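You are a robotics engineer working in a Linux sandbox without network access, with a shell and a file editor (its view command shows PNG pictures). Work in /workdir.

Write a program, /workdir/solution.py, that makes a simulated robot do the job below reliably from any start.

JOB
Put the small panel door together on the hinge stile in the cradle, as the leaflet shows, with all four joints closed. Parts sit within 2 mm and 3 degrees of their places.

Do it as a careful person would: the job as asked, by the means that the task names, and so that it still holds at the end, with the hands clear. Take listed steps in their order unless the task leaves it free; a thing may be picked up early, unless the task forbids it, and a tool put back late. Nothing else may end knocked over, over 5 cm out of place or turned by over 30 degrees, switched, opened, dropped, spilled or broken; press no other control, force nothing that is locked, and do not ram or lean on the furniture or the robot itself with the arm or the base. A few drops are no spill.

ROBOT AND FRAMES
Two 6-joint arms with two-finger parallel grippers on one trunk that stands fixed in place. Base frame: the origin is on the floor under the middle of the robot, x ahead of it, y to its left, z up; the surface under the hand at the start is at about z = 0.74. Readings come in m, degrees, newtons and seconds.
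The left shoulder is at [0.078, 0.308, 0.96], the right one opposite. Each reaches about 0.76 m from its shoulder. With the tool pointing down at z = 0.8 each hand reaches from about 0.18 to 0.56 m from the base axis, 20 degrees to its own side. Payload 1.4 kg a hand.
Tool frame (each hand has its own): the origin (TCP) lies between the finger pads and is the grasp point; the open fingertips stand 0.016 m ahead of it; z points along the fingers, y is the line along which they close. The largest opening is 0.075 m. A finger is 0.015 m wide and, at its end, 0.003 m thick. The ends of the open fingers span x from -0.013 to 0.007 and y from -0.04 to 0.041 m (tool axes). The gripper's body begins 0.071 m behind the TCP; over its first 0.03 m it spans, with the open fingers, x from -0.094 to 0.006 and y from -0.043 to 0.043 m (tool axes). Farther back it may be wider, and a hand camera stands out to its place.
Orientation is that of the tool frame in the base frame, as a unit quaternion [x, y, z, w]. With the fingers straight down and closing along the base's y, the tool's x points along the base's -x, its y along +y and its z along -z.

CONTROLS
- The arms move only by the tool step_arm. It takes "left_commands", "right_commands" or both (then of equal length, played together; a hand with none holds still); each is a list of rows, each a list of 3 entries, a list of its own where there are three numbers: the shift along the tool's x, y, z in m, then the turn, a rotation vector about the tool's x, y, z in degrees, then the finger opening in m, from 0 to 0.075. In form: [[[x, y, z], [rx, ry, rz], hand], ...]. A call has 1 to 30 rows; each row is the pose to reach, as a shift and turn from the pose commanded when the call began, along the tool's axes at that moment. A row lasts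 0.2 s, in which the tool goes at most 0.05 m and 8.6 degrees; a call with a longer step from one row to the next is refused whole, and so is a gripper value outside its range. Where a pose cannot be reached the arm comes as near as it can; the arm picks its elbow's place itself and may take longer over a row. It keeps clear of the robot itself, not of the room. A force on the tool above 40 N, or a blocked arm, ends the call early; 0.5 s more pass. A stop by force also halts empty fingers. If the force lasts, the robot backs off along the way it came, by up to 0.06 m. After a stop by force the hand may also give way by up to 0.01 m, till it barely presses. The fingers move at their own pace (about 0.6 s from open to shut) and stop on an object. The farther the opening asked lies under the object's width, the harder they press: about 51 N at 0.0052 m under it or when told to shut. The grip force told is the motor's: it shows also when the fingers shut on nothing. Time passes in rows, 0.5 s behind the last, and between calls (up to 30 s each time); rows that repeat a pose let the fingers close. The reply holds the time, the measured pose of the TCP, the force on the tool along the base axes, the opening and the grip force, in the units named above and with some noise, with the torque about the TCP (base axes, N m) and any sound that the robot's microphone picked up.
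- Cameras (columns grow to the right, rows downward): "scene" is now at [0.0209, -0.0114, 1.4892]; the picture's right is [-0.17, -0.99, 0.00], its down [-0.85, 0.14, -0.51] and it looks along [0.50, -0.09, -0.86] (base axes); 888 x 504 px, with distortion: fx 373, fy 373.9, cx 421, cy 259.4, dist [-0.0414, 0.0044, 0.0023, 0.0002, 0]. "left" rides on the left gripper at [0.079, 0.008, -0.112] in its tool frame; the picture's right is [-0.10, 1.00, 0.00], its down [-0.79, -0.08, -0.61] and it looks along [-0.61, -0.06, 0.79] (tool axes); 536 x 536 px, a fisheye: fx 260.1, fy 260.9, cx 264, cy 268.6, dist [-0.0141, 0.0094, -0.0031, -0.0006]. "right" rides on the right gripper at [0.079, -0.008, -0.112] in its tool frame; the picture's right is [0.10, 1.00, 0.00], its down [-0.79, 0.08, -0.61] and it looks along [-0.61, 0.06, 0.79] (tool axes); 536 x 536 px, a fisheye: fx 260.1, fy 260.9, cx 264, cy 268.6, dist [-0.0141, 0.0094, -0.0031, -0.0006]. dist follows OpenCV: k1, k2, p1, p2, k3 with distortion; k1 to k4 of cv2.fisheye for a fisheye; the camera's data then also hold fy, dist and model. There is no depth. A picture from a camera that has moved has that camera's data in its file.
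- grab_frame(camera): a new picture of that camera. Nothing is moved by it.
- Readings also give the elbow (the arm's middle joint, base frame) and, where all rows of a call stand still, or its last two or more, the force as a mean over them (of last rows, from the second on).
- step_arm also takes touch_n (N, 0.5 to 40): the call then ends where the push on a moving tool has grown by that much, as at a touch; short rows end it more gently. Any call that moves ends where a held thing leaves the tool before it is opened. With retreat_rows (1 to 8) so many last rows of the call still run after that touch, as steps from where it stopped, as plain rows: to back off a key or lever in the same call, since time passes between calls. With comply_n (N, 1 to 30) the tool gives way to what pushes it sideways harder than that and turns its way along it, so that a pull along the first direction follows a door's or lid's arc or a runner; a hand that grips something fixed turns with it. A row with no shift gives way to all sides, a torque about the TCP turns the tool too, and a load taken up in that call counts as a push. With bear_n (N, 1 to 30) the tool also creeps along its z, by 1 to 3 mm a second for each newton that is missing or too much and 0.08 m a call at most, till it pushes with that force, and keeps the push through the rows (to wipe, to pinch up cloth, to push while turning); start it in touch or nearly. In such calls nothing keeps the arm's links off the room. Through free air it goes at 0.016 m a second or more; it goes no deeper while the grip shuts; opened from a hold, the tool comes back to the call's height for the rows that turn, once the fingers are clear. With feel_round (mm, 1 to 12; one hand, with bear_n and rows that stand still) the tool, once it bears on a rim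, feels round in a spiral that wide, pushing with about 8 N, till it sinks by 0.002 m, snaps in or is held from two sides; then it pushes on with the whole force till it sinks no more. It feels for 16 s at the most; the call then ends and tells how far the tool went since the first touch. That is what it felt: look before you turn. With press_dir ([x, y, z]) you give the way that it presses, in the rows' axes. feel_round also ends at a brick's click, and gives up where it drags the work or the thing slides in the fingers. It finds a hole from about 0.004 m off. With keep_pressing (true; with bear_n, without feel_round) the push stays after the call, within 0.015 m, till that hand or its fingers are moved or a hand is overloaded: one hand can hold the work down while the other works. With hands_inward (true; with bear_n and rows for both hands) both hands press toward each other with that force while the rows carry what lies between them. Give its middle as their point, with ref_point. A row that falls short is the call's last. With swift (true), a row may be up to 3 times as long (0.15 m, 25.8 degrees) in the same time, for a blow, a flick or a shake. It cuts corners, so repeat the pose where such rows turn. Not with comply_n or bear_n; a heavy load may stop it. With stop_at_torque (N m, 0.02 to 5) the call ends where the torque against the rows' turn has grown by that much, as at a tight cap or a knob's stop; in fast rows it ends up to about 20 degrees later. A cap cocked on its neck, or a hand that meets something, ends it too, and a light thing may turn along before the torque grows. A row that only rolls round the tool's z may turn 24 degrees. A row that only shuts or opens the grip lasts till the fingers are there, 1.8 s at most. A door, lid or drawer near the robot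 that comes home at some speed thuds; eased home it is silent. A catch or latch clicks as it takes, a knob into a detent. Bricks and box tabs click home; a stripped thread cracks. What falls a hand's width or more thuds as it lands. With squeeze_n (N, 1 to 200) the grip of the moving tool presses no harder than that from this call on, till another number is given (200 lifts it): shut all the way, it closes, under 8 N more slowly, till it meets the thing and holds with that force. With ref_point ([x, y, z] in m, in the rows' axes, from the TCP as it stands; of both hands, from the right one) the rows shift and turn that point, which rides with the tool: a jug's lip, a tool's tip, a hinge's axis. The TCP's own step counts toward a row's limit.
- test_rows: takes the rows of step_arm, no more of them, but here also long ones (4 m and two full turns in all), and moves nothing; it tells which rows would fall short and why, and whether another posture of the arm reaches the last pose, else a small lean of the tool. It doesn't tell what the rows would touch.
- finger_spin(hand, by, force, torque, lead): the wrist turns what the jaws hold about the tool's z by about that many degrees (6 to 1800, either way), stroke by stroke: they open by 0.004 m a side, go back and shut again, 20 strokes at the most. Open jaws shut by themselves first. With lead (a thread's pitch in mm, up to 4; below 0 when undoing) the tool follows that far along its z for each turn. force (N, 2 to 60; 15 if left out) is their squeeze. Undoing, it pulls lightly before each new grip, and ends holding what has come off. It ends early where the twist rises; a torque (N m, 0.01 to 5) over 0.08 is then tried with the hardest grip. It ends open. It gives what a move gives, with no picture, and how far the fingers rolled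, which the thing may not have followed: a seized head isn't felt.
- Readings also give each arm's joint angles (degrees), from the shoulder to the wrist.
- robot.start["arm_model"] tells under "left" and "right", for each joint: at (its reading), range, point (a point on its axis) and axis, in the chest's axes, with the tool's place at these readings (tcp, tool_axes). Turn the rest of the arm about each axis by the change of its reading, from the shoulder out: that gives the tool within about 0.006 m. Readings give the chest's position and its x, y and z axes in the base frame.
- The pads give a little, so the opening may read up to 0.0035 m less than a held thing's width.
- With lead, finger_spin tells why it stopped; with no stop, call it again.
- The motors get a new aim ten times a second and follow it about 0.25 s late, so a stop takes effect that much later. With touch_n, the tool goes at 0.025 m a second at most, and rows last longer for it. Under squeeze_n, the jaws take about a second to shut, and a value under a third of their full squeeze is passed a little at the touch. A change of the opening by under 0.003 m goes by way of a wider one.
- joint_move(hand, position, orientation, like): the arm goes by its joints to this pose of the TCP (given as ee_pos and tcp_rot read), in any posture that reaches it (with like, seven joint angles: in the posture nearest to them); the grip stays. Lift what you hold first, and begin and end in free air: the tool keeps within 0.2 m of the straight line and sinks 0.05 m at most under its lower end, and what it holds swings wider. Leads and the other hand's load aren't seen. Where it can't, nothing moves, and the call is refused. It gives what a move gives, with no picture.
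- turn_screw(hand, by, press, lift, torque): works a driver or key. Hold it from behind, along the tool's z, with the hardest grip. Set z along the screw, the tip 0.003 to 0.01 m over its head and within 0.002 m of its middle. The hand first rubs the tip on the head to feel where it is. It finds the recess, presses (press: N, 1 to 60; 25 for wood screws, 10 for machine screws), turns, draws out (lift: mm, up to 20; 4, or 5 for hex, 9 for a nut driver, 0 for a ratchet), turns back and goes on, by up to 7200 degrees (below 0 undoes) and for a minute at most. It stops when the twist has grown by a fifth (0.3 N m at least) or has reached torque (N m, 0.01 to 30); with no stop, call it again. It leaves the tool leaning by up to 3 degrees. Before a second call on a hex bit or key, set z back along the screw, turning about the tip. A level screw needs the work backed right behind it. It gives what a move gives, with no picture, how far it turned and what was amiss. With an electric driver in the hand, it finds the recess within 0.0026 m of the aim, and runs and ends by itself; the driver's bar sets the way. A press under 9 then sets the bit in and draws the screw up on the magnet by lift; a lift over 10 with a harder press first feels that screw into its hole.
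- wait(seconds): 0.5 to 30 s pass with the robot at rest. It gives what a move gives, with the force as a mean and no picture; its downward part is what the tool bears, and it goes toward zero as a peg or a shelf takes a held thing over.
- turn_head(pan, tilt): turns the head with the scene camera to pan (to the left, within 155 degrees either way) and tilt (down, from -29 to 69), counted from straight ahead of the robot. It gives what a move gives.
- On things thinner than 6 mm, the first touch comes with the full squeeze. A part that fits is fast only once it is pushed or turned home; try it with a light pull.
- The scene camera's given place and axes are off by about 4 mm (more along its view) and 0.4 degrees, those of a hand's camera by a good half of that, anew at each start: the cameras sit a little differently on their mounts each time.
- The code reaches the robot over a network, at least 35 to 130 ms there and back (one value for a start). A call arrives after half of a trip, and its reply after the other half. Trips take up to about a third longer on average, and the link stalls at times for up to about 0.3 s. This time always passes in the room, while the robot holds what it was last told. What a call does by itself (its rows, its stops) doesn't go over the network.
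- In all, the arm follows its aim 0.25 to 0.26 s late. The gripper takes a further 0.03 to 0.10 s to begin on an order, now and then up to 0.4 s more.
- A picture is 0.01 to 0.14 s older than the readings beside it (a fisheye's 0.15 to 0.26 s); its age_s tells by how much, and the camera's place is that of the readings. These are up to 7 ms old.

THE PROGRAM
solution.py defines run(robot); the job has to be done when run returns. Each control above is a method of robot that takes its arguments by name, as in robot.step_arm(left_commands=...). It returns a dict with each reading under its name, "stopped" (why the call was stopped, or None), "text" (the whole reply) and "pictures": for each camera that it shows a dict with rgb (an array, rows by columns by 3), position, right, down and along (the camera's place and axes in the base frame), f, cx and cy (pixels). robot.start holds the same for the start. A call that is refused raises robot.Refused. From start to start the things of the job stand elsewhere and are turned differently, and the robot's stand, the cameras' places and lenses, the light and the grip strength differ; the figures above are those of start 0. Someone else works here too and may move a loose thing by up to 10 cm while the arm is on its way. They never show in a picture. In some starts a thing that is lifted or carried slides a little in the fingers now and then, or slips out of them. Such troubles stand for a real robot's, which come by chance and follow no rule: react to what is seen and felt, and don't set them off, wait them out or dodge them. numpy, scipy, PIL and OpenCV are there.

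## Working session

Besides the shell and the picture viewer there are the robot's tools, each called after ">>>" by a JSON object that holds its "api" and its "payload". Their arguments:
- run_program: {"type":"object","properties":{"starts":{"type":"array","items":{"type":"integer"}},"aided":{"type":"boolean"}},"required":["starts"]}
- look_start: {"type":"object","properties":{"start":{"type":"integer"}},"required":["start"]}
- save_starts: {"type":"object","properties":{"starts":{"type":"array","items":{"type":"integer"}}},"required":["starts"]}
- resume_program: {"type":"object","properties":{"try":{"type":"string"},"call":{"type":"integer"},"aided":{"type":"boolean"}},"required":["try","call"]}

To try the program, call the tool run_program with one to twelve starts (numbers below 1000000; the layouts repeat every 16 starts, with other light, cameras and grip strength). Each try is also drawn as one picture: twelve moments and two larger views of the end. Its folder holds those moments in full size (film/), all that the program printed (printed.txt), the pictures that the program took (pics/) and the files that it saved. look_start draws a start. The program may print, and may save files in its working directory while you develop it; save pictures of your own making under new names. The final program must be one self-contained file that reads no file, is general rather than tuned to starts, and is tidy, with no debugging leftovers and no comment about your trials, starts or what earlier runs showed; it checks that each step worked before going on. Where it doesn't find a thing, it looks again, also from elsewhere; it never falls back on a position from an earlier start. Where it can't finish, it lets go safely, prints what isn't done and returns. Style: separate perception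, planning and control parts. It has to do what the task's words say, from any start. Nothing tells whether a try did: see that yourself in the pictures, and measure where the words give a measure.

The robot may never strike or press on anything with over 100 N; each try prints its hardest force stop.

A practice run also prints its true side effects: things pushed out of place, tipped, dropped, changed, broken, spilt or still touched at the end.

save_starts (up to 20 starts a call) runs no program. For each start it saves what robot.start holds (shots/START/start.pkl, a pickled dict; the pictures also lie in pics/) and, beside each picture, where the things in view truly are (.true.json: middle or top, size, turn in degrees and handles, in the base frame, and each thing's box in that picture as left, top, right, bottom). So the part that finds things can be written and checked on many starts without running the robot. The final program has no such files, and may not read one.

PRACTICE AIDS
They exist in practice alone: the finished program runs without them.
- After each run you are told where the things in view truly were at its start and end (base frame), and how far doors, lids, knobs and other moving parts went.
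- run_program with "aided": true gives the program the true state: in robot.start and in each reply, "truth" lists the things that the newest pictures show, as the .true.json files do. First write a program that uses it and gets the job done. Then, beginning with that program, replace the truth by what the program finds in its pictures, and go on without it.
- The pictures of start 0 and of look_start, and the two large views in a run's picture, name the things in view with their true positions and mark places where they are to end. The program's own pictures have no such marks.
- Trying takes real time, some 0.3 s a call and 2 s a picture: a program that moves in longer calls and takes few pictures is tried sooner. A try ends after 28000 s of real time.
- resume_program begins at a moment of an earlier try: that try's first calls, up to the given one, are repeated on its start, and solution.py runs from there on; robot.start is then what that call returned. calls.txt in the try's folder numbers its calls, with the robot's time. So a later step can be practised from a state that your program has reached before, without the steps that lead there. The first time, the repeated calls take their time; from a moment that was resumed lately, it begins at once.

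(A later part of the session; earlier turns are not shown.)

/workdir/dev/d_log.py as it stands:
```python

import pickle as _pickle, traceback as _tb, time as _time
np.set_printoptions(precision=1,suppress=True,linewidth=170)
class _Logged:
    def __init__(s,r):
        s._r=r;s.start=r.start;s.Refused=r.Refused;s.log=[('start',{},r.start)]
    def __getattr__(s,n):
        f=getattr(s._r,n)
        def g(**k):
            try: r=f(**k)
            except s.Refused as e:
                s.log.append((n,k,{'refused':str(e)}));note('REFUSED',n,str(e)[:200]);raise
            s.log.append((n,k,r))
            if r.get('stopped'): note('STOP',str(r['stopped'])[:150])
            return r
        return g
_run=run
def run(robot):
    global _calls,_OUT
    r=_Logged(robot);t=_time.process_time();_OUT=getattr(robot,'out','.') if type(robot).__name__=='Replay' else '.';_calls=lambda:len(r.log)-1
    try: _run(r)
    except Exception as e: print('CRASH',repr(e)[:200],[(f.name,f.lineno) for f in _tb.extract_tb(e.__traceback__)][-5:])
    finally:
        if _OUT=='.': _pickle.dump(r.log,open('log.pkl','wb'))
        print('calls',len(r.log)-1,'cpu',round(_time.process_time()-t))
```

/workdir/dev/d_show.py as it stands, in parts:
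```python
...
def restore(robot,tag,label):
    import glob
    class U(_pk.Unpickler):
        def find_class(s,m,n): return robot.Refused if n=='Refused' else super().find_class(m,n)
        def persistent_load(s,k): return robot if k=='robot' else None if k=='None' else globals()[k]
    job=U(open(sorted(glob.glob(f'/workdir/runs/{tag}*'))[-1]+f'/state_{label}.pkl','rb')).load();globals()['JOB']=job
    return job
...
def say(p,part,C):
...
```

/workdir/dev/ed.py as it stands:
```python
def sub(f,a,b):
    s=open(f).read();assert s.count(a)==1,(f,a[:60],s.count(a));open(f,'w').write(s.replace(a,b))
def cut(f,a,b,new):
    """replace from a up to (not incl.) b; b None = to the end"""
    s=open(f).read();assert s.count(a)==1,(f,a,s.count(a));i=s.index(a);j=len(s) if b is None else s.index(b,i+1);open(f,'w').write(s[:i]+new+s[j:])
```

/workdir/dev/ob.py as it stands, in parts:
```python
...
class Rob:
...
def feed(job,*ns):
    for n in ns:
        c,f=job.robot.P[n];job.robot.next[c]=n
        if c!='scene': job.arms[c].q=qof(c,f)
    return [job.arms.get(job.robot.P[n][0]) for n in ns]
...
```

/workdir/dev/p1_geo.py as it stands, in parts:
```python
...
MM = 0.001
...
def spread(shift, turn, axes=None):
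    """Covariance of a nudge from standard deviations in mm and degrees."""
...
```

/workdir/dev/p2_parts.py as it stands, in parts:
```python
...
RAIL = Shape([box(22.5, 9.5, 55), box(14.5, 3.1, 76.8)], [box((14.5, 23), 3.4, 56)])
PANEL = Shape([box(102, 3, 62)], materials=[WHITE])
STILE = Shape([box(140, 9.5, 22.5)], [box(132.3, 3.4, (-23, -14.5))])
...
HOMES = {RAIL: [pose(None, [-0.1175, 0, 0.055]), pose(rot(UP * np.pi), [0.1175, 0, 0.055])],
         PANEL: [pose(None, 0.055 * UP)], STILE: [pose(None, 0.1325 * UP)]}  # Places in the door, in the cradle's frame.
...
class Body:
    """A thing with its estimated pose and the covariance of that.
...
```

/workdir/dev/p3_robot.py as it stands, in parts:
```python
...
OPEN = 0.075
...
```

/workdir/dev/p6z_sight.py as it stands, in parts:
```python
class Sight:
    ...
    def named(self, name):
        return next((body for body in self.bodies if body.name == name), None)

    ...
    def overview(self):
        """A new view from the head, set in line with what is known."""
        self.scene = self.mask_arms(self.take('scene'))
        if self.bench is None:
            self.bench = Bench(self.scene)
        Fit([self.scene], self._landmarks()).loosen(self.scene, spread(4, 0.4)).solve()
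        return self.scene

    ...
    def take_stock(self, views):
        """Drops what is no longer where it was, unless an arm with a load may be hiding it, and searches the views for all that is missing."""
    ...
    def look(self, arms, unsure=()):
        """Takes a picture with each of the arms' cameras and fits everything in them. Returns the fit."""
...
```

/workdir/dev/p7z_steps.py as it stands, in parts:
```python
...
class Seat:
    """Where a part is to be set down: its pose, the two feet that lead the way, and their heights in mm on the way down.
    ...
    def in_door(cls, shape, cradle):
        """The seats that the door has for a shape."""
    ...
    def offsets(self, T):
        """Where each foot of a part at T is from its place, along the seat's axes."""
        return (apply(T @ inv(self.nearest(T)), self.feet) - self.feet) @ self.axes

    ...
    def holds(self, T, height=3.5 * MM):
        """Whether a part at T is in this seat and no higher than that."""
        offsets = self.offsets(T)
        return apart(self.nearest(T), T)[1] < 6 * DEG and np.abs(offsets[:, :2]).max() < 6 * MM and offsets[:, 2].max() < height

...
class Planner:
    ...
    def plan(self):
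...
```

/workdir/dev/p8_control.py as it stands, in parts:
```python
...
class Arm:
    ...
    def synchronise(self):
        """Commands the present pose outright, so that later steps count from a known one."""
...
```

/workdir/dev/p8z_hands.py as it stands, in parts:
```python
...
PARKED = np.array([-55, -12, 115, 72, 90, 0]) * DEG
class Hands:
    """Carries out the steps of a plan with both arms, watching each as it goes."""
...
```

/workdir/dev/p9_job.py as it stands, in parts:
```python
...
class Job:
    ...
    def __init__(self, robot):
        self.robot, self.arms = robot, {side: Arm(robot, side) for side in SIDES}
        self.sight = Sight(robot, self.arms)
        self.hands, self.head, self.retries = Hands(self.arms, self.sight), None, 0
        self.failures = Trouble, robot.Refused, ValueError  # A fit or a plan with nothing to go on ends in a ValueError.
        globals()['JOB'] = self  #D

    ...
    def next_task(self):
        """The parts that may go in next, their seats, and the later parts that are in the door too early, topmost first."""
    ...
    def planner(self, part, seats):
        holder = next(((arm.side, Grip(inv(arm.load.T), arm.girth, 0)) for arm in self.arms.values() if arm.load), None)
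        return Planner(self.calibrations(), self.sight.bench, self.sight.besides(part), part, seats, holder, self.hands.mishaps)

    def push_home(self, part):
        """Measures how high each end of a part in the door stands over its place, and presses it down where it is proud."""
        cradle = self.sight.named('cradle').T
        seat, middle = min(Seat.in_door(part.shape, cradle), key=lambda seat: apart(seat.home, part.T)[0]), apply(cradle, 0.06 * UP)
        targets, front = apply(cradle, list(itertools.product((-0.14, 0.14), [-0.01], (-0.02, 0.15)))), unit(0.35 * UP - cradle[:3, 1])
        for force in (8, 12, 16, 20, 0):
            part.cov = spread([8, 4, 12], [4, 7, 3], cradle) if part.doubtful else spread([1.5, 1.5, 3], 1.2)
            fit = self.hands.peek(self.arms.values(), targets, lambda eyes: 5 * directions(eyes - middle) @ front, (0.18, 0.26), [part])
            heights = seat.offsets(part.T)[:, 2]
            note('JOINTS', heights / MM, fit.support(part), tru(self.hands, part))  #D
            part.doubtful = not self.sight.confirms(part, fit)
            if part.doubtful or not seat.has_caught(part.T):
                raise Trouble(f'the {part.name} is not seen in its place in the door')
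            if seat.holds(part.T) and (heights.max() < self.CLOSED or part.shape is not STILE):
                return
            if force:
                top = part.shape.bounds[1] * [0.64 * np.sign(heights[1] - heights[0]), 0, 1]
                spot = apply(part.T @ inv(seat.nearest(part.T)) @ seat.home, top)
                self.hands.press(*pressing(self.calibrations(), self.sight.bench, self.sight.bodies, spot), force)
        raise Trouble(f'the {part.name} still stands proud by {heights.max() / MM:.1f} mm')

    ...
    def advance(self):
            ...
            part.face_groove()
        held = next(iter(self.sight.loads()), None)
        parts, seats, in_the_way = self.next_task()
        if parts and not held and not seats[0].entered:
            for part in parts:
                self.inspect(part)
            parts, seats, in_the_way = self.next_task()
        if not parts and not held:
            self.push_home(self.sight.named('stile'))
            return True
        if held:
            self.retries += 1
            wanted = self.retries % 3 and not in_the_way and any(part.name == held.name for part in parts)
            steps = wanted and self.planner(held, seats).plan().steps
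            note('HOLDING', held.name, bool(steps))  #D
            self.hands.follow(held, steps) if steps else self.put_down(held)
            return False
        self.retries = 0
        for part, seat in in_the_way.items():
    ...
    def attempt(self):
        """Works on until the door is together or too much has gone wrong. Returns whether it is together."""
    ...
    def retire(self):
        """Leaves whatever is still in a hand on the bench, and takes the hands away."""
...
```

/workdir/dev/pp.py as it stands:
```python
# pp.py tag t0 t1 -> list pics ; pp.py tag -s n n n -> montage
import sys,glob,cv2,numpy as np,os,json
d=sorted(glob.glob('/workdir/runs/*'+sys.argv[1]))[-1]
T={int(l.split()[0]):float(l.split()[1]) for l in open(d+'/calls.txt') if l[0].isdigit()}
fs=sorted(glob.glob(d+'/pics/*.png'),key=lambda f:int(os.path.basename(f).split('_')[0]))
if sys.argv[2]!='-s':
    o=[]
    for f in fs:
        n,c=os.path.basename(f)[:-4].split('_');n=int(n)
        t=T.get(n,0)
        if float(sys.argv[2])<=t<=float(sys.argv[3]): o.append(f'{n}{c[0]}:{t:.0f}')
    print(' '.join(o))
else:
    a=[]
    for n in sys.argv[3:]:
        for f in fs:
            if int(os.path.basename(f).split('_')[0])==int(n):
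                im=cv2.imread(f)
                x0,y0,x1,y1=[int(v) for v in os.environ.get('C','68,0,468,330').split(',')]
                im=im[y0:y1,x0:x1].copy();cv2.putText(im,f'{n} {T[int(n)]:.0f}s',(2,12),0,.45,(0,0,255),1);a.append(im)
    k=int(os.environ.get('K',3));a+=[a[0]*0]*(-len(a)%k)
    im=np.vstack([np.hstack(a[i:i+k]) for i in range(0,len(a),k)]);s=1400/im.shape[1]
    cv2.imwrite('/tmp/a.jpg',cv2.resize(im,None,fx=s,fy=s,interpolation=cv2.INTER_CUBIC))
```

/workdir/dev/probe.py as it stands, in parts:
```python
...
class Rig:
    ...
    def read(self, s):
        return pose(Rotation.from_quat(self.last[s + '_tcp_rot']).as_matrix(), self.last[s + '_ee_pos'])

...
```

View /workdir/runs/053_start7016/film.png

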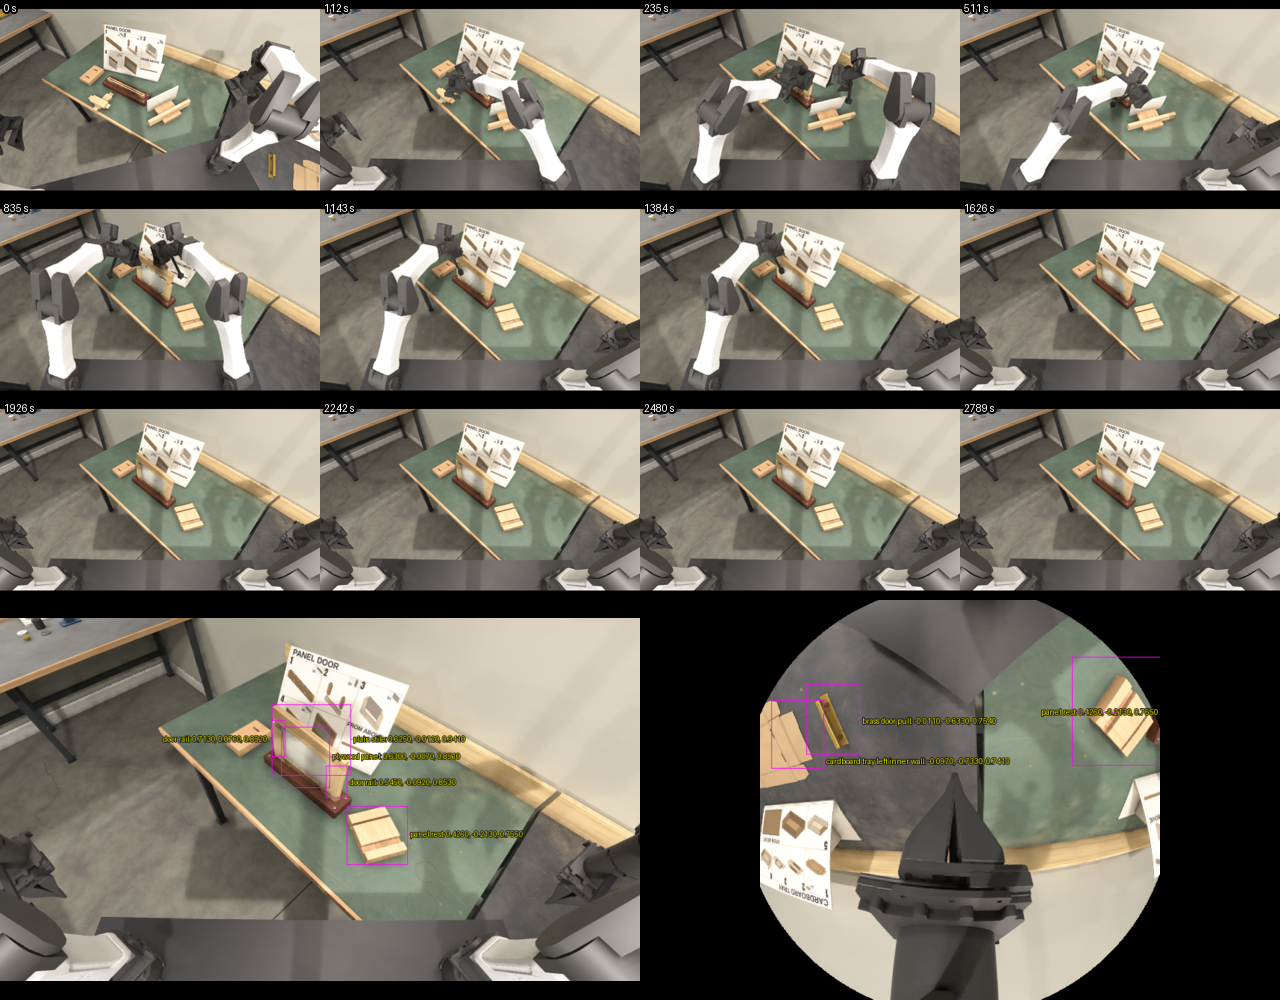

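```bash
cd /workdir/dev; C=40,0,496,340 K=3 python pp.py 053_start7016 -s 410 411 413 414 422 423 424 425 437 441 450 455 472 486 491; awk '$2>975 && $2<1200' ../runs/053_start7016/calls.txt | tr '\n' ';' | sed 's/ s step_arm//g'; grep -n "def pressing" -A32 p7z_steps.py; grep -n "^class Seat" -A85 p*.py | cut -d- -f3- 
```

```text
420 977.4;421 980.5;422 980.6 s grab_frame;423 984.6;424 987.7;425 989.7;426 991.5;427 993.9;428 994.7 s joint_move;429 997.4;430 998.2 s joint_move;431 1000.0;432 1005.7;433 1005.8 s grab_frame;434 1011.1;435 1014.2;436 1014.3 s grab_frame;437 1015.8;438 1018.2;439 1021.2;440 1024.3;441 1024.4 s grab_frame;442 1028.3;443 1031.3;444 1033.0;445 1034.8;446 1036.5;447 1038.3;448 1040.1;449 1042.0;450 1044.8;451 1047.8;452 1047.9 s grab_frame;453 1049.4;454 1052.0;455 1055.2;456 1058.2;457 1058.3 s grab_frame;458 1062.0;459 1065.0;460 1067.1;461 1068.9;462 1071.2;463 1072.1 s joint_move;464 1074.7;465 1075.5 s joint_move;466 1077.4;467 1083.2;468 1083.3 s grab_frame;469 1088.2;470 1091.3;471 1091.4 s grab_frame;472 1092.9;473 1095.6;474 1098.7;475 1101.7;476 1101.9 s grab_frame;477 1105.9;478 1108.9;479 1110.6;480 1112.2;481 1113.8;482 1115.7;483 1117.5;484 1119.3;485 1122.4;486 1125.4;487 1125.5 s grab_frame;488 1127.1;489 1129.9;490 1133.0;491 1136.0;492 1136.1 s grab_frame;493 1139.7;494 1142.7;495 1144.8;496 1146.6;497 1148.9;498 1149.8 s joint_move;499 1152.4;500 1153.2 s joint_move;501 1155.1;502 1160.7;503 1160.9 s grab_frame;504 1166.3;505 1169.3;506 1169.5 s grab_frame;507 1171.0;508 1173.4;509 1176.4;510 1179.5;511 1179.6 s grab_frame;512 1183.5;513 1186.6;514 1188.4;515 1190.0;516 1191.7;517 1193.5;518 1195.3;519 1197.2;68:def pressing(calibrations, bench, bodies, spot):
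69-    """The side and the tool pose with which the spot is best pressed from above."""
70-    options = []
71-    for side, calibration in calibrations.items():
72-        across = np.cross(UP, spot - [0.06, 0.3 * SIDES[side], 0])
73-        tools = np.array([touching(spot, across, roll, tilt) for roll in (0, -45, 45) for tilt in range(0, -71, -7)])
74-        tools[:, :2, 3] += [spot[:2] - tips[tips[:, 2] < spot[2] + MM, :2].mean(0) for tips in place(tools, FINGERTIPS)]
75-        _, room, gap = Space(calibration, bench, bodies, 0).rate(np.concatenate([raised(tools, 0.008), raised(tools, 0.03)]))
76-        room, gap = room.reshape(2, -1).min(0), gap.reshape(2, -1).min(0)
77-        merit = np.where((room > 2) & (gap > 3 * MM), np.minimum(room, 10) / 40 - tools[:, 2, 2], -np.inf)
78-        options.append((merit.max(), side, tools[merit.argmax()]))
79-    merit, side, T = max(options, key=lambda option: option[0])
80-    if not np.isfinite(merit):
81-        raise Trouble('no hand reaches the spot to press on')
82-    return side, T
83-
84-
85-def over_bench(bench, tools):
86-    """Whether the fingertips are off the bench and the camera looks over it, for each of a stack of tool poses."""
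87-    camera, tips = place(tools, np.array([CAMERA_BALLS[-1, :3], 0.015 * UP])).swapaxes(0, 1)
88-    return (camera[:, 2] > TABLE_Z + 0.018) & (bench.distance(tips) > 0)
89-
90-
91-def ease(calibration, bench, bodies, tools, widths, rise=RISE):
92-    """How easily an arm takes or leaves a part with the tool at each of the poses: merit, at best 0, and finger opening."""
93-    shape = tools.shape[:-2]
94-    tools, widths = tools.reshape(-1, 4, 4), np.broadcast_to(widths, shape).ravel()
95-    merit, opening = np.full(len(tools), -np.inf), np.zeros(len(tools))
96-    index = np.flatnonzero(over_bench(bench, tools))
97-    index = index[calibration.room(raised(tools[index], rise)) > 1]
98-    tools = tools[index]
99-    q = calibration.joints(np.stack([tools, raised(tools, rise), backed(tools, 0.02), backed(tools, 0.04)], 1))
100-    room = calibration.slack(q).min(1)
p7z_steps.py:121:class Seat:
    """Where a part is to be set down: its pose, the two feet that lead the way, and their heights in mm on the way down.

    short lists the heights at which it may be let go; below the height guided, it cannot fall out any more.
    """

    def __init__(self, home, axes, feet, heights, flips=(), short=(0,), snug=True):
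        self.home, self.axes, self.feet, self.heights = home, axes[:3, :3], apply(axes, feet), np.array(heights) * MM
        self.goals = [home] + [home @ pose(rot(axis * np.pi)) for axis in flips]
        self.short, self.snug, self.top, self.entered = short, snug, self.heights.max(), False
        self.guided = 1.3 * max(short) + 9 * MM

    @classmethod
    def in_door(cls, shape, cradle):
        """The seats that the door has for a shape."""
        homes = [cradle @ home for home in HOMES[shape]]
        if shape is RAIL:
            return [cls(home, cradle, [(x, 0, -0.022)] * 2, [(28, 28), (17, 17), (9, 9), (0, 0)], [EX]) for home, x in zip(homes, (-0.1175, 0.1175))]
        if shape is PANEL:
            heights = [(145, 145), (131, 131), (122, 126), (112, 120), (108, 110), (60, 60), (13, 13), (0, 0)]
            return [cls(*homes, cradle, [(-0.1, 0, -0.007), (0.1, 0, -0.007)], heights, [EX, EY, UP], (0, 0.012, 0.025, 0.04, 0.055))]
        return [cls(*homes, cradle, [(-0.1175, 0, 0.11), (0.1175, 0, 0.11)], [(29, 29), (26, 31), (17, 25), (17, 17), (9, 9), (0, 0)], [UP])]

    @classmethod
    def at_rest(cls, shape, T):
        """On the bench, or in a slot of the panel rest if the part is above the bench there."""
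        floor = (shape.corners @ T[2, :3]).min()
        if T[2, 3] + floor < TABLE_Z + 2 * MM:
            return cls(T, pose(None, T[:3, 3]), [floor * UP] * 2, [(20, 20), (0, 0)], snug=False)
        depth = 22 if shape is PANEL else 12
        return cls(T, T, [(-0.06, 0, floor), (0.06, 0, floor)], [(depth + 7, depth + 7), (depth - 5, depth + 2), (depth - 6, depth - 6), (0, 0)])

    def rest_of_way(self, T):
        """This seat for a part at T that is on its way in already."""
        rest, now = copy.copy(self), self.offsets(T)[:, 2]
        rest.heights = np.vstack([now, self.heights[(self.heights < now - 2 * MM).all(1) | ~self.heights.any(1)]])
        rest.goals, rest.top, rest.entered = [self.nearest(T)], now.max(), True
        rest.short = [short for short in self.short if short < max(now.min() - 0.01, MM)]
        return rest

    def nearest(self, T):
        return min(self.goals, key=lambda goal: apart(goal, T)[1])

    def offsets(self, T):
        """Where each foot of a part at T is from its place, along the seat's axes."""
        return (apply(T @ inv(self.nearest(T)), self.feet) - self.feet) @ self.axes

    def pose(self, goal, offsets):
        """The part's pose at which its feet have these offsets."""
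        moves, span = np.asarray(offsets) @ self.axes.T, self.feet[1] - self.feet[0]
        turn = np.cross(span, moves[1] - moves[0]) / max(span @ span, 1e-6)
        return shifted(turned(goal, turn, self.feet.mean(0)), moves.mean(0))

    def holds(self, T, height=3.5 * MM):
        """Whether a part at T is in this seat and no higher than that."""
        offsets = self.offsets(T)
        return apart(self.nearest(T), T)[1] < 6 * DEG and np.abs(offsets[:, :2]).max() < 6 * MM and offsets[:, 2].max() < height

    def has_caught(self, T):
        """Whether a part at T has its feet in this seat, even if it stands proud or leans."""
        offsets = self.offsets(T)
        return apart(self.nearest(T), T)[1] < 27 * DEG and (np.abs(offsets[:, :2]) < [12 * MM, 6 * MM]).all() and offsets[:, 2].max() < self.top - 8 * MM


class Planner:
    """Chooses arm, grip and steps in between that bring one part from where it is to one of the fittings."""

    GRIPS = {shape: Grips(shape) for shape in (RAIL, PANEL, STILE)}
    DETOUR, SCOOPS = 0.8, np.array([17, 30, 42]) * DEG

    def __init__(self, calibrations, bench, bodies, part, seats, holder=None, mishaps=()):
        """holder is the side and the grip, if the part is in a hand already; mishaps are sides and tool poses that failed."""
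        self.calibrations, self.bench, self.bodies, self.part = calibrations, bench, bodies, part
        self.holder, self.mishaps = holder, mishaps
        self.grips = self.GRIPS[part.shape] if holder is None else self.GRIPS[part.shape].including(holder[1])
        self.flat = part.shape is PANEL and abs(part.T[2, 1]) > 0.7 and holder is None
        self.rise = 0 if any(seat.entered for seat in seats) else RISE
        self.approaches = [Approach(self.grips.poses, self.grips.widths, 0, np.zeros(len(self.grips.poses)))]
        self.approaches += [self._scoop(angle) for angle in self.SCOOPS if self.flat]
        self.fits = {side: self._fits(side, seats) for side in calibrations}

    def _scoop(self, angle):
        """No hand gets level with a lying panel, so the fingers come tipped down by an angle; the panel swings into line on lifting."""
        tips = np.array([turned(np.eye(4), way * angle * EX, 4 * MM * UP) for way in (-1, 1)])
        poses = self.grips.poses @ tips[1 * (self.grips.poses[:, :3, 1] @ self.part.T[2, :3] > 0)]
        width = (24 * np.tan(angle) + 6 / np.cos(angle)) * MM
```

View /tmp/a.jpg

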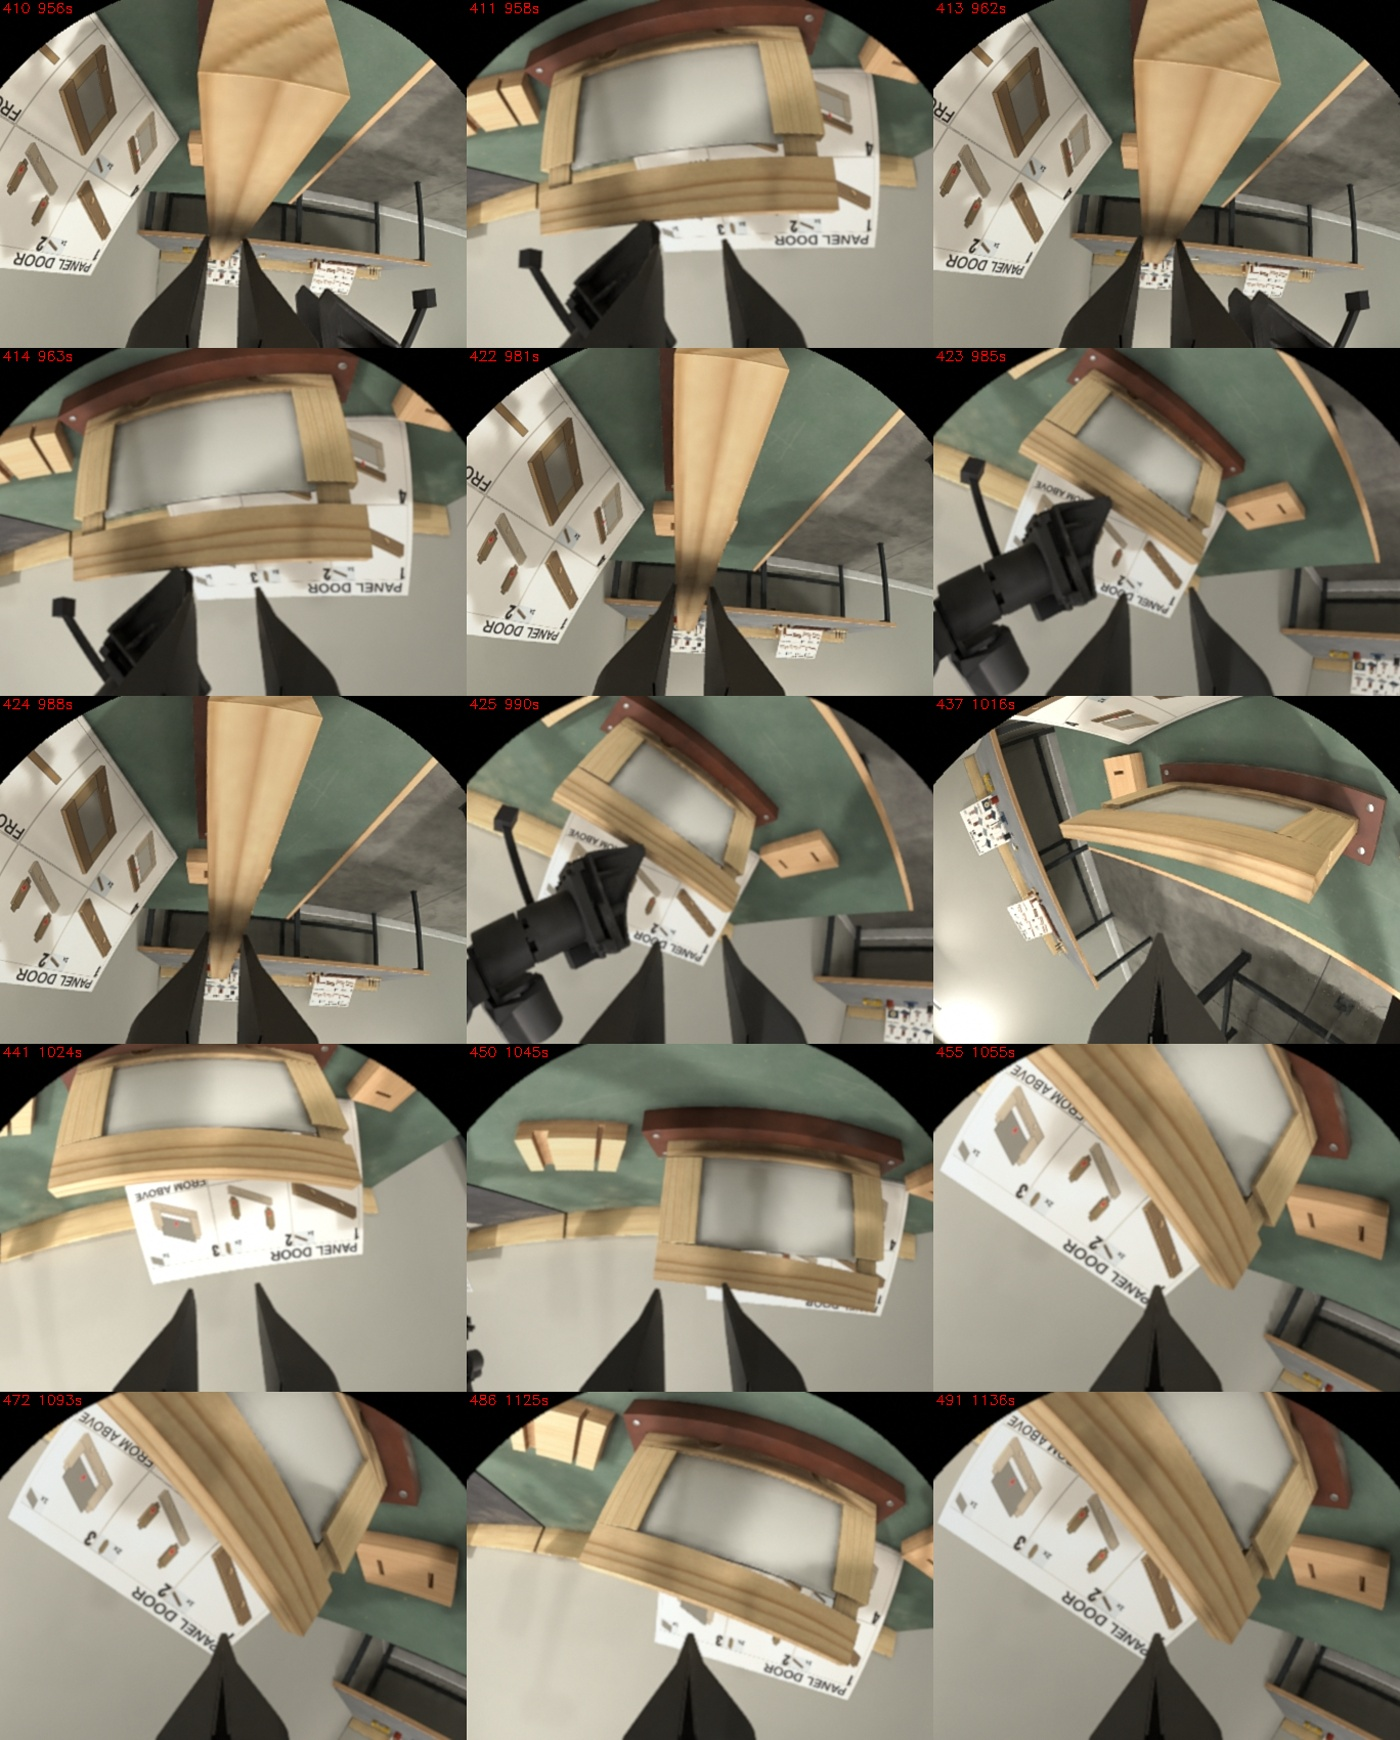

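```bash
cd /workdir/dev; grep -n "^RISE\|RISE =" p*.py; cat pushtest.py; cat d_log.py | sed -n 1,200p | grep -n "def restore" -A45; grep -n "def checkpoint" -A14 d_log.py; cat build.sh; sed -n '/^class Planner/,$p' p7z_steps.py | sed -n 22,150p
```

```text
p7z_steps.py:10:RISE = 0.032
from dv import *
import dv
dv.tru=lambda *a:''
job=state('048_start300','hover_se');C=job.sight.named('cradle').T
class F:
    def support(s,*a): return 0
for a in job.arms.values():
    if a.load: job.sight.bodies.append(a.load.at(C@HOMES[STILE][0]));a.load=None
job.hands.peek=lambda *a:F();job.sight.confirms=lambda *a:True
for name in ('stile','panel','rail 1','rail 2'):
    p=job.sight.named(name);T=p.T;p.T=turned(raised(T,.008),.03*C[:3,1],T[:3,3])
    def press(side,tool,force): P=apply(inv(C),apply(tool,FINGERTIPS));print(' press',side,(P[np.argsort(P[:,2])[:2]]/MM).round().tolist(),force);p.T=T
    job.hands.press=press;print(name,[[getattr(x,'name',None) or x.entered for x in y] for y in job.next_task()],job.left_undone());job.push_home(p)
    if name!='rail 1': p.T=shifted(T,[.3,0,0])
#!/bin/bash
# build.sh            -> final solution
# build.sh dev [x.py] -> dev solution: parts + extra files + logging wrapper
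cd /workdir/dev
if [ $# -eq 0 ]; then cat $(LC_ALL=C ls p[0-9]*_*.py) | grep -v '#D$' | python -c "import sys;print(sys.stdin.read().rstrip())" > ../solution.py
else shift; cat $(LC_ALL=C ls p[0-9]*_*.py) d_show.py "$@" d_log.py > ../solution.py; fi
python -m py_compile ../solution.py && wc -l ../solution.py; rm -rf ../__pycache__
        width = (24 * np.tan(angle) + 6 / np.cos(angle)) * MM
        centres, radii = hand_balls(width + 11 * MM)
        clear = (self.part.at(np.eye(4)).distance(place(poses, centres)) - radii).min(1) > MM
        depth = (self.part.shape.bounds[1] - np.abs(poses[:, :3, 3]))[:, ::2].min(1)
        merit = -1.5 * angle ** 2 - 40 * np.maximum(0.012 - depth, 0)
        return Approach(poses, np.full(len(poses), width), 0.2 * np.sin(angle) - 0.02, np.where(clear, merit, -np.inf))

    def _ease(self, side, T, chosen=slice(None), rise=RISE, approach=None):
        """Merit and opening for the chosen grips, with the part at T or at each of a stack of poses."""
        poses, widths, extra, merit = approach or self.approaches[0]
        tools = T[..., None, :, :] @ poses[chosen]
        easy, opening = ease(self.calibrations[side], self.bench, self.bodies, tools, widths[chosen], rise + extra)
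        return easy + merit[chosen] - self.distrust(side, tools), opening

    def _taking(self, side, T, chosen=slice(None)):
        """For each approach, the merits and openings for taking the part with the chosen grips."""
        return np.stack([self._ease(side, T, chosen, self.rise, approach) for approach in self.approaches], 1)

    def distrust(self, side, tools):
        """A penalty for each of a stack of tool poses, which grows with the mishaps at poses like it."""
        count = sum((np.linalg.norm(tools[..., :3, 3] - T[:3, 3], axis=-1) < 0.045)
                    & ((tools[..., :3, :3] * T[:3, :3]).sum((-1, -2)) > 1 + 2 * np.cos(20 * DEG))
                    for failed, T in self.mishaps if failed == side)
        return 0.35 * count ** 2

    def _takes(self, side):
        if self.holder is None:
            return self._taking(side, self.part.T)[0].max(0)
        merit = np.full(len(self.grips.poses), -np.inf)
        merit[-1] = 0 if side == self.holder[0] else -np.inf
        return merit

    def _fits(self, side, seats):
        """For each grip, the merit of fitting the part with it and the step that does so."""
        calibration, merits, steps = self.calibrations[side], [], []
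        if not seats:
            return np.full(len(self.grips.poses), -np.inf), []
        for seat in seats:
            for goal, short in itertools.product(seat.goals, seat.short):
                merit, opening = self._ease(side, raised(goal, short), rise=seat.top + 4 * MM - short)
                seen = in_sight(goal @ self.grips.poses, calibration.mount, np.linspace(*seat.feet, 3) + 0.01 * UP)
                merits.append(merit + 0.7 * (seen - 1) + self.grips.firmness - 25 * short)
                steps.append((seat, goal, short, opening))
        return np.max(merits, 0), [('fit', side, *steps[k][:3], steps[k][3][i]) for i, k in enumerate(np.argmax(merits, 0))]

    def _grip(self, i, opening):
        return Grip(self.grips.poses[i], self.grips.widths[i], opening)

    def _take(self, side, i):
        merits, openings = self._taking(side, self.part.T, [i])[..., 0]
        k = merits.argmax()
        grip = self._grip(i, openings[k])._replace(askew=self.approaches[k].poses[i] if k else None)
        return 'take', side, grip, self.rise + self.approaches[k].rise

    def _onward(self, places):
        """For each of a stack of resting poses, the merit of taking the part from there straight to its place."""
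        best = np.full(len(places), -np.inf)
        for side, (merit, _) in self.fits.items():
            chosen = self.grips.shortlist(np.where(self.grips.shallow, merit, -np.inf), 3)
            best = np.maximum(best, (self._ease(side, places, chosen)[0] + merit[chosen]).max(1, initial=-np.inf))
        return best

    def _resting_places(self):
        """Poses at which the part can be left: on the bench, or in its slot in the panel rest."""
        shape, places = self.part.shape, []
        if shape is not PANEL:
            count = 2500
            stances = [stance(shape, roll, 90) for roll in (0, 180)] + ([stance(shape)] if shape is STILE else [stance(shape, roll, 90) for roll in (90, 270)])
            spots = RANDOM.uniform([0.28, -0.5, 0], [0.64, 0.55, 0], (count, 3))
            poses = spun(np.array(stances)[RANDOM.integers(len(stances), size=count)], RANDOM.uniform(0, 2 * np.pi, count), spots)
            inside = self.bench.inside(place(poses, shape.corners[0])).min(1)
            places += list(poses[np.minimum(self.room(poses), inside) > 0.025][:300])
        for rest in self.bodies:
            if rest.shape is PANEL_REST and shape is not RAIL:
                places += [rest.T @ pose(rot(UP * turn), SLOTS[shape] + along * EX) for turn in (0, np.pi) for along in (0, -0.03, 0.03)]
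        return np.array(places).reshape(-1, 4, 4)

    def room(self, poses, trim=0):
        """The gap between the other things and the part, trimmed all round by so much, at each of the poses."""
        centres, radii = part_balls(self.part.shape)
        points = place(poses, centres - np.clip(centres, -trim, trim)).astype(np.float32)
        return (np.min([body.distance(points) for body in self.bodies], 0) - radii).min(1)

    def worth(self, places):
        """How good each of a stack of poses, all in the part's present stance, is for going on from."""
        grips, tools = self.grips, self.part.T @ self.grips.poses
        if self.part.shape is PANEL:
            chosen = RANDOM.permutation(np.flatnonzero(np.isfinite(self.approaches[-1].merit) & grips.shallow))[:500]
        else:
            usable = (np.abs(tools[:, 2, 1]) < 0.5) & over_bench(self.bench, tools) & grips.shallow
            chosen = grips.shortlist(np.where(usable, grips.firmness, -np.inf), 3)
        taking = np.max([self._taking(side, places, chosen)[0].max((0, 2), initial=-np.inf) for side in self.calibrations], 0)
        return taking - 2 if self.flat else np.maximum(self._onward(places), taking - 2)

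    def _direct(self, takes):
        best = NO_PLAN
        for side, merit in takes.items():
            total = merit + self.fits[side][0]
            i = total.argmax()
            if total[i] > best.merit:
                best = Plan(total[i], [self._take(side, i), self.fits[side][1][i]])
        return best

    def _relay(self, takes, dead_end):
        """Puts the part down where it can be taken with a better grip; dead_end is the merit of a place where it can't."""
        places, best = self._resting_places(), NO_PLAN
        onward = np.maximum(self._onward(places), dead_end - 10 * np.linalg.norm(places[:, :2, 3] - [0.4, 0.2], axis=1))
        for side, merit in takes.items():
            chosen = self.grips.shortlist(merit + self.grips.firmness)
            if len(chosen) and len(places):
                lay, release = self._ease(side, places, chosen)
                total = (merit + self.grips.firmness)[chosen] + lay + onward[:, None] - self.DETOUR
                k, j = np.unravel_index(total.argmax(), total.shape)
                if total[k, j] > best.merit:
                    best = Plan(total[k, j], [self._take(side, chosen[j]),
                                              ('fit', side, Seat.at_rest(self.part.shape, places[k]), places[k], 0, release[k, j])])
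        return best

    def _hand_over(self, takes, giver, taker):
        """Passes the part through the air to the other hand, which fits it."""
        grips, merit, count = self.grips, takes[giver], 1200
        first, second = grips.shortlist(merit + grips.firmness, 2), grips.shortlist(self.fits[taker][0], 2)
        if not len(first) or not len(second):
            return NO_PLAN
        centres, radii = hand_balls(0.05)
        room = np.array([gaps(place(grips.poses[second], centres), radii, apply(grips.poses[i], centres), radii) for i in first])
        pairs = np.where(room > 22 * MM, 30 * np.minimum(room - 0.04, 0), -np.inf) + (merit + grips.firmness)[first, None] + self.fits[taker][0][second]
        rows, columns = np.unravel_index(np.argsort(-pairs, axis=None)[:min(np.isfinite(pairs).sum(), 300)], pairs.shape)
        if not len(rows):
```

```bash
cd /workdir/dev; cat d_log.py | cut -c1-220; grep -n "def restore" -A32 d_show.py | cut -c1-220; grep -n "def checkpoint" -A12 d_show.py | cut -c1-220; cat x_go.py; sed -n '/    def plan(self)/,$p' p7z_steps.py | head -50
```

```text
import pickle as _pickle, traceback as _tb, time as _time
np.set_printoptions(precision=1,suppress=True,linewidth=170)
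class _Logged:
    def __init__(s,r):
        s._r=r;s.start=r.start;s.Refused=r.Refused;s.log=[('start',{},r.start)]
    def __getattr__(s,n):
        f=getattr(s._r,n)
        def g(**k):
            try: r=f(**k)
            except s.Refused as e:
                s.log.append((n,k,{'refused':str(e)}));note('REFUSED',n,str(e)[:200]);raise
            s.log.append((n,k,r))
            if r.get('stopped'): note('STOP',str(r['stopped'])[:150])
            return r
        return g
_run=run
def run(robot):
    global _calls,_OUT
    r=_Logged(robot);t=_time.process_time();_OUT=getattr(robot,'out','.') if type(robot).__name__=='Replay' else '.';_calls=lambda:len(r.log)-1
    try: _run(r)
    except Exception as e: print('CRASH',repr(e)[:200],[(f.name,f.lineno) for f in _tb.extract_tb(e.__traceback__)][-5:])
    finally:
        if _OUT=='.': _pickle.dump(r.log,open('log.pkl','wb'))
        print('calls',len(r.log)-1,'cpu',round(_time.process_time()-t))
41:def restore(robot,tag,label):
42-    import glob
43-    class U(_pk.Unpickler):
44-        def find_class(s,m,n): return robot.Refused if n=='Refused' else super().find_class(m,n)
45-        def persistent_load(s,k): return robot if k=='robot' else None if k=='None' else globals()[k]
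46-    job=U(open(sorted(glob.glob(f'/workdir/runs/{tag}*'))[-1]+f'/state_{label}.pkl','rb')).load();globals()['JOB']=job
47-    return job
48-def truths(job):
49-    out=[]
50-    for n,k,r in JOB.robot.log[::-1][:60]:
51-        if 'truth' in r and n in ('grab_frame','start'): out+=r['truth'] if isinstance(r['truth'],list) else r['truth']['things']
52-    return out
53-def tru(job,b):
54-    """true centre of body b relative to the hinge stile, cradle axes, mm"""
55-    T=truths(job);name={'r':'door rail','p':'plywood panel','s':'plain stile'}[b.name[0]];C=job.sight.named('cradle').T
56-    h=[t for t in T if t['name']=='hinge stile']
57-    if h: job._h=np.array([*h[0]['centre'][:2],.797])
58-    if not hasattr(job,'_h'): return ''
59-    for t in T:
60-        d=(t['centre']-job._h)@C[:3,:3];mine=apply(inv(C),b.T[:3,3])
61-        if t['name']==name and np.linalg.norm(d-mine)<.04: return f"est-true {(mine-d)*1e3} tilt {t['tilt']}"
62-    return 'no truth'
63-def true_groove(job,b):
64-    if b.shape is STILE: return tru(job,b)+f' zup {b.T[2,2]:.1f}'
65-    T=[t for t in truths(job) if t['name']=='door rail' and np.linalg.norm(t['centre']-b.T[:3,3])<.022]
66-    if not T: return 0
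67-    T.sort(key=lambda t:np.linalg.norm(t['centre']-b.T[:3,3]))
68-    y=T[0]['yaw']*DEG;return np.round(np.cos(y)*b.T[0,0]+np.sin(y)*b.T[1,0])
69-def say(p,part,C):
70-    o=f'{p.merit:.1f} '
71-    for s in p.steps:
72-        if s[0]=='take': g=s[2];o+=f"take {s[1][0]} w{g.width*1e3:.0f}/{g.opening*1e3:.0f} at{(g.T[:3,3]*1e3).round().astype(int)} tilt{np.degrees(np.arccos(-(part.T@g.T)[2,2])):.0f}; "
73-        elif s[0]=='fit' and len(s[2].goals)==1: o+=f'lay {s[3][:2,3]}'
31:def checkpoint(job,label):
32-    job=JOB
33-    names={id(v):k for k,v in globals().items() if isinstance(v,(Shape,type)) and getattr(v,'__module__','')!='builtins' and k[0]!='_' and k[0].isupper() and k!='Rotation'}
34-    class P(_pk.Pickler):
35-        def persistent_id(s,o):
36-            if o is job.robot: return 'robot'
37-            if isinstance(o,(Fit,)): return 'None'
38-            return names.get(id(o))
39-    with open(f'{_OUT}/state_{label}.pkl','wb') as f: P(f).dump(job)
40-    note('CHECKPOINT',label)
41-def restore(robot,tag,label):
42-    import glob
43-    class U(_pk.Unpickler):

def run(robot):
    J=restore(robot,'044_start292','done276')
    def stop(*a): raise SystemError('test stub: stopped at the take')
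    Hands.take=lambda self,part,*a: stop() if part.name=='rail 1' else _take(self,part,*a)
    J.attempt()
_take=Hands.take
    def plan(self):
        takes = {side: self._takes(side) for side in self.calibrations}
        plans = [self._direct(takes)]
        if self.rise and plans[0].merit < -2:
            plans.append(self._relay(takes, -5))
        if self.rise and max(plan.merit for plan in plans) < -3:
            plans += [self._hand_over(takes, *sides) for sides in itertools.permutations(self.calibrations)]
        best = max(plans, key=lambda plan: plan.merit)
        if self.holder is None and self.rise and (max(merit.max() for merit in takes.values()) < -0.8 or not best.steps):
            methods = [Slider, Tugger] if self.part.shape is RAIL and abs(self.part.T[2, 1]) > 0.99 else [Slider]
            for method, brushing in itertools.product(methods, (0, 8 * MM, 18 * MM)):
                best = method(self, brushing).improve(best)
                if best.steps:
                    break
        return Plan(best.merit, best.steps[self.holder is not None:])


class Slider:
    """Plans how to slide a lying part with the fingertips to where it can be taken, on a grid of shifts and turns."""

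    STEP, COST = np.array([0.015, 0.015, 15 * DEG]), np.array([2.5, 2.5, 0.7])
    TILTS = (0, -20, -32, -39, -43)  # Tilted farther, the fingers touch with their smooth backs instead of their pads.
    CURVATURE, PIVOT = 4, 0.06  # How tightly a dragged part turns, in rad/m, and how far from its middle a pushed rail swings.

    def __init__(self, planner, brushing):
        """brushing is how far the part may have to give way to things that it passes; with it, its very ends may be touched too."""
        self.planner, self.part, self.brushing = planner, planner.part, brushing
        self.ends = [end * (self.part.shape.bounds[1].max() - 6 * MM) for end in (-1, 1) if brushing]
        self.size = np.array([37, 57, 15] if self.part.shape is RAIL else [61, 121, 1])  # The longer parts don't turn under two fingertips.
        self.moves = (np.indices(self.size).reshape(3, -1).T - self.size // 2) * self.STEP
        self.places, self.shifts, self.here = self._moved(self.moves), np.linalg.norm(self.moves[:, :2], axis=1), len(self.moves) // 2
        self.least_room = np.clip(planner.room(self.part.T[None], brushing)[0] - MM, -5 * MM, 0 if brushing else 6 * MM)

    def _moved(self, moves):
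        return spun(np.tile(self.part.T, (len(moves), 1, 1)), moves[:, 2], moves * [1, 1, 0])

    def _ways(self, hands, moves, lead, shares):
        """Tool poses for each move, each of the hands on the part and each share of the move; a hand turns lead times as far as the part."""
        tools, turns = (np.stack([self._moved(times * share * moves) for share in shares], 1)[:, None] @ hands[:, None] for times in (1, lead))
        tools[..., :3, :3] = turns[..., :3, :3]
        return tools

    def _space(self, side, width):
        return Space(self.planner.calibrations[side], self.planner.bench, self.planner.bodies, width)

    def _top(self, offset):
        """The point of the part's upper face at a level offset from its middle."""
        column = self.part.T[:3, 3] + offset + np.outer(np.arange(0.06, -0.06, -0.5 * MM), UP)
        return column[np.argmax(self.part.distance(column) < 0)]
```

```bash
cd /workdir/dev; python - <<'E'
from ed import *
sub('p9_job.py','''        """Measures how high each end of a part in the door stands over its place, and presses it down where it is proud."""
        cradle = self.sight.named('cradle').T
''','''        """Measures how high each end of a part in the door stands over its place, and presses it down where it is proud.

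        Returns whether it is home; a stile that does not yield to a light push is jammed, and is not forced.
        """
        cradle, before = self.sight.named('cradle').T, np.inf
''')
sub('p9_job.py','''part.shape is not STILE):
                return
            if force:
''','''part.shape is not STILE):
                return True
            if part.shape is STILE and not seat.holds(part.T) and heights.max() > before - 2 * MM:
                return False
            before = heights.max()
            if force:
''')
sub('p9_job.py','''            self.push_home(self.sight.named('stile'))
            return True
''','''            parts, seats = [self.sight.named('stile')], Seat.in_door(STILE, self.sight.named('cradle').T)
            if self.push_home(*parts):
                return True
            print('Setback: the stile has jammed and is fitted anew.')
''')
E
time python ob.py 053_start7016 455
```

```text
11 r 0.63/805; 15 r 0.59/582; 19 r 0.58/823; 25 l 0.49/749; 29 l 0.60/589; 33 l 0.50/615; 39 r 0.63/544; 43 r 0.76/240; 50 l 0.53/288; 56 r 0.56/150; 62 l 0.28/264; 66 l 0.65/330; 70 l 0.66/284; 74 l 0.28/352; 80 l 0.57/606; 100 l 0.39/252; 101 r 0.38/444; 121 l 0.47/334; 138 l 0.43/415; 148 l 0.50/248; 163 l 0.47/343; 166 l 0.45/215; 177 l 0.48/403; 184 l 0.51/267; 195 l 0.60/91; 196 r 0.48/327; 235 l 0.46/243; 246 l 0.36/443; 249 l 0.35/429; 267 l 0.45/192; 268 r 0.44/154; 275 r 0.47/178; 281 r 0.46/197; 297 r 0.50/142; 298 l 0.41/432; 301 r 0.48/164; 325 r 0.27/222; 328 r 0.03/254; 332 r 0.04/268; 337 r 0.17/247; 346 r 0.40/534; 360 r 0.60/91; 363 r 0.61/49; 374 r 0.45/163; 383 r 0.19/132; 389 r 0.42/168; 395 r 0.05/245; 396 l 0.36/480; 399 r 0.07/254; 410 r 0.08/261; 413 r 0.09/266; 422 r 0.18/296; 423 l 0.34/380; 424 r 0.18/296; 425 l 0.34/381; 437 r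 0.30/411; 441 l 0.24/283; 445 r 0.24/239; 450 l 0.43/426; 455 l 0.35/255; real	0m20.916s
user	0m30.232s
sys	0m0.399s
```

```bash
cd /workdir/dev; python - <<'E'
from ed import *
sub('p9_job.py',"cradle, before = self.sight.named('cradle').T, np.inf","cradle = self.sight.named('cradle').T")
sub('p9_job.py',"heights.max() > before - 2 * MM:","heights.max() > self.pressed_at.pop(part.name, np.inf) - 2 * MM:")
sub('p9_job.py','''            before = heights.max()
            if force:
''','''            if force:
                self.pressed_at[part.name] = heights.max()
''')
sub('p9_job.py',"self.hands, self.head, self.retries = Hands(self.arms, self.sight), None, 0","self.hands, self.head, self.retries, self.pressed_at = Hands(self.arms, self.sight), None, 0, {}")
E
awk '$2>820 && $2<935' ../runs/053_start7016/calls.txt | tr '\n' ';' | sed 's/ s step_arm//g'; echo
cat > x_go.py <<'E'

def rebuilt(robot):
    old=restore(robot,'053_start7016','ob');S=old.sight;C=S.named('cradle').T
    for nm,sh,H in [('rail 1',RAIL,HOMES[RAIL][0]),('rail 2',RAIL,HOMES[RAIL][1]),('panel',PANEL,HOMES[PANEL][0])]:
        b=Body(nm,sh,C@H,spread(1,1));b.anchor=(spread([1,1,.6],[1,1,.7],b.T),b.T);b.groove=6;b.doubtful=False;S.bodies.append(b)
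    old.hands,old.head,old.retries,old.pressed_at=Hands(old.arms,S),None,0,{}
    old.failures=Trouble,robot.Refused,ValueError
    return old
def run(robot):
    J=rebuilt(robot)
    for side,a in J.arms.items():
        c=a.calibration;a.__init__(robot,side);a.calibration=c;a.grip=float(np.clip(a.width,0,OPEN));a.synchronise()
    J.ROUNDS=4
    print('DONE',J.attempt());J.retire()
E
cat > jamtest.py <<'E'
from ob import *
exec(open('x_go.py').read(),dv.__dict__)
np.set_printoptions(precision=1,suppress=True);dv.tru=lambda *a:''
r=Rob('053_start7016');J=dv.rebuilt(r);S=J.sight;C=S.named('cradle').T
for a in J.arms.values(): a.q=PARKED
feed(J,434);S.take_stock([S.overview()]);print([b.name for b in S.bodies],J.next_task())
p=S.named('stile');seat=Seat.in_door(STILE,C);print(seat[0].offsets(p.T)/MM,p.groove,p.doubtful,p.T[2,2])
p.cov=spread([8,4,12],[4,7,3],C);a,=feed(J,450);a.width=.04;S.look([a],[p]);print(seat[0].offsets(p.T)/MM,p.groove)
pl=J.planner(p,seat).plan();print(say(pl,p,C))
E
python jamtest.py; ./build.sh dev x_go.py
```

```text
350 821.3;351 824.3;352 824.4 s grab_frame;353 824.6 s grab_frame;354 828.2;355 828.3 s grab_frame;356 828.5 s grab_frame;357 832.1;358 835.2;359 835.3 s grab_frame;360 835.4 s grab_frame;361 838.7;362 838.8 s grab_frame;363 839.0 s grab_frame;364 842.1;365 842.2 s grab_frame;366 842.4 s grab_frame;367 848.7;368 849.5 s joint_move;369 851.4;370 852.2 s joint_move;371 854.0;372 856.8;373 859.9;374 860.0 s grab_frame;375 860.2 s grab_frame;376 861.3 s grab_frame;377 861.5 s grab_frame;378 867.1;379 867.2 s grab_frame;380 869.6;381 870.5 s joint_move;382 872.3;383 873.2 s joint_move;384 875.0;385 879.7;386 879.8 s grab_frame;387 886.6;388 889.6;389 889.8 s grab_frame;390 896.0;391 901.6;392 904.7;393 904.8 s grab_frame;394 912.4;395 918.0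;396 921.0;397 921.2 s grab_frame;398 927.4;399 931.8;400 934.9;
[0] stock panel rest:1.00 rail rest:1.00 rail 1:1.00 rail 2:0.96 panel:1.00
[0] discover stile ([0.34, 0.54, 48.0, 1.56], array([630.6, -11.5, 933.7]), array([-1.1,  0.1,  9.9]))
['cradle', 'leaflet', 'panel rest', 'rail rest', 'rail 1', 'rail 2', 'panel', 'stile'] ([<dv.Body object at 0x7fa5ec7657f0>], [<dv.Seat object at 0x7fa5ec701e80>], {})
[[ 0.1  4.4 16.8]
 [-1.3  9.9 -8.1]] 0.0 True 0.9942927580511067
[0] look ['l'] ['[ 0.6  0.2  0.5  0.   0.  -0.1]'] ce:0.47/166 pt:0.65/122 rt:0.68/34 r1:0.19/52 r2:0.43/41 pl:0.31/27 se:0.49/104
[[ 5.6  0.6 21.2]
 [ 4.8  4.4  2.5]] 0.0
-0.2 take r w19/47 at[51  0 11] tilt65; fit r x0.0 z[-9  0 -5] short 0
2875 ../solution.py
```

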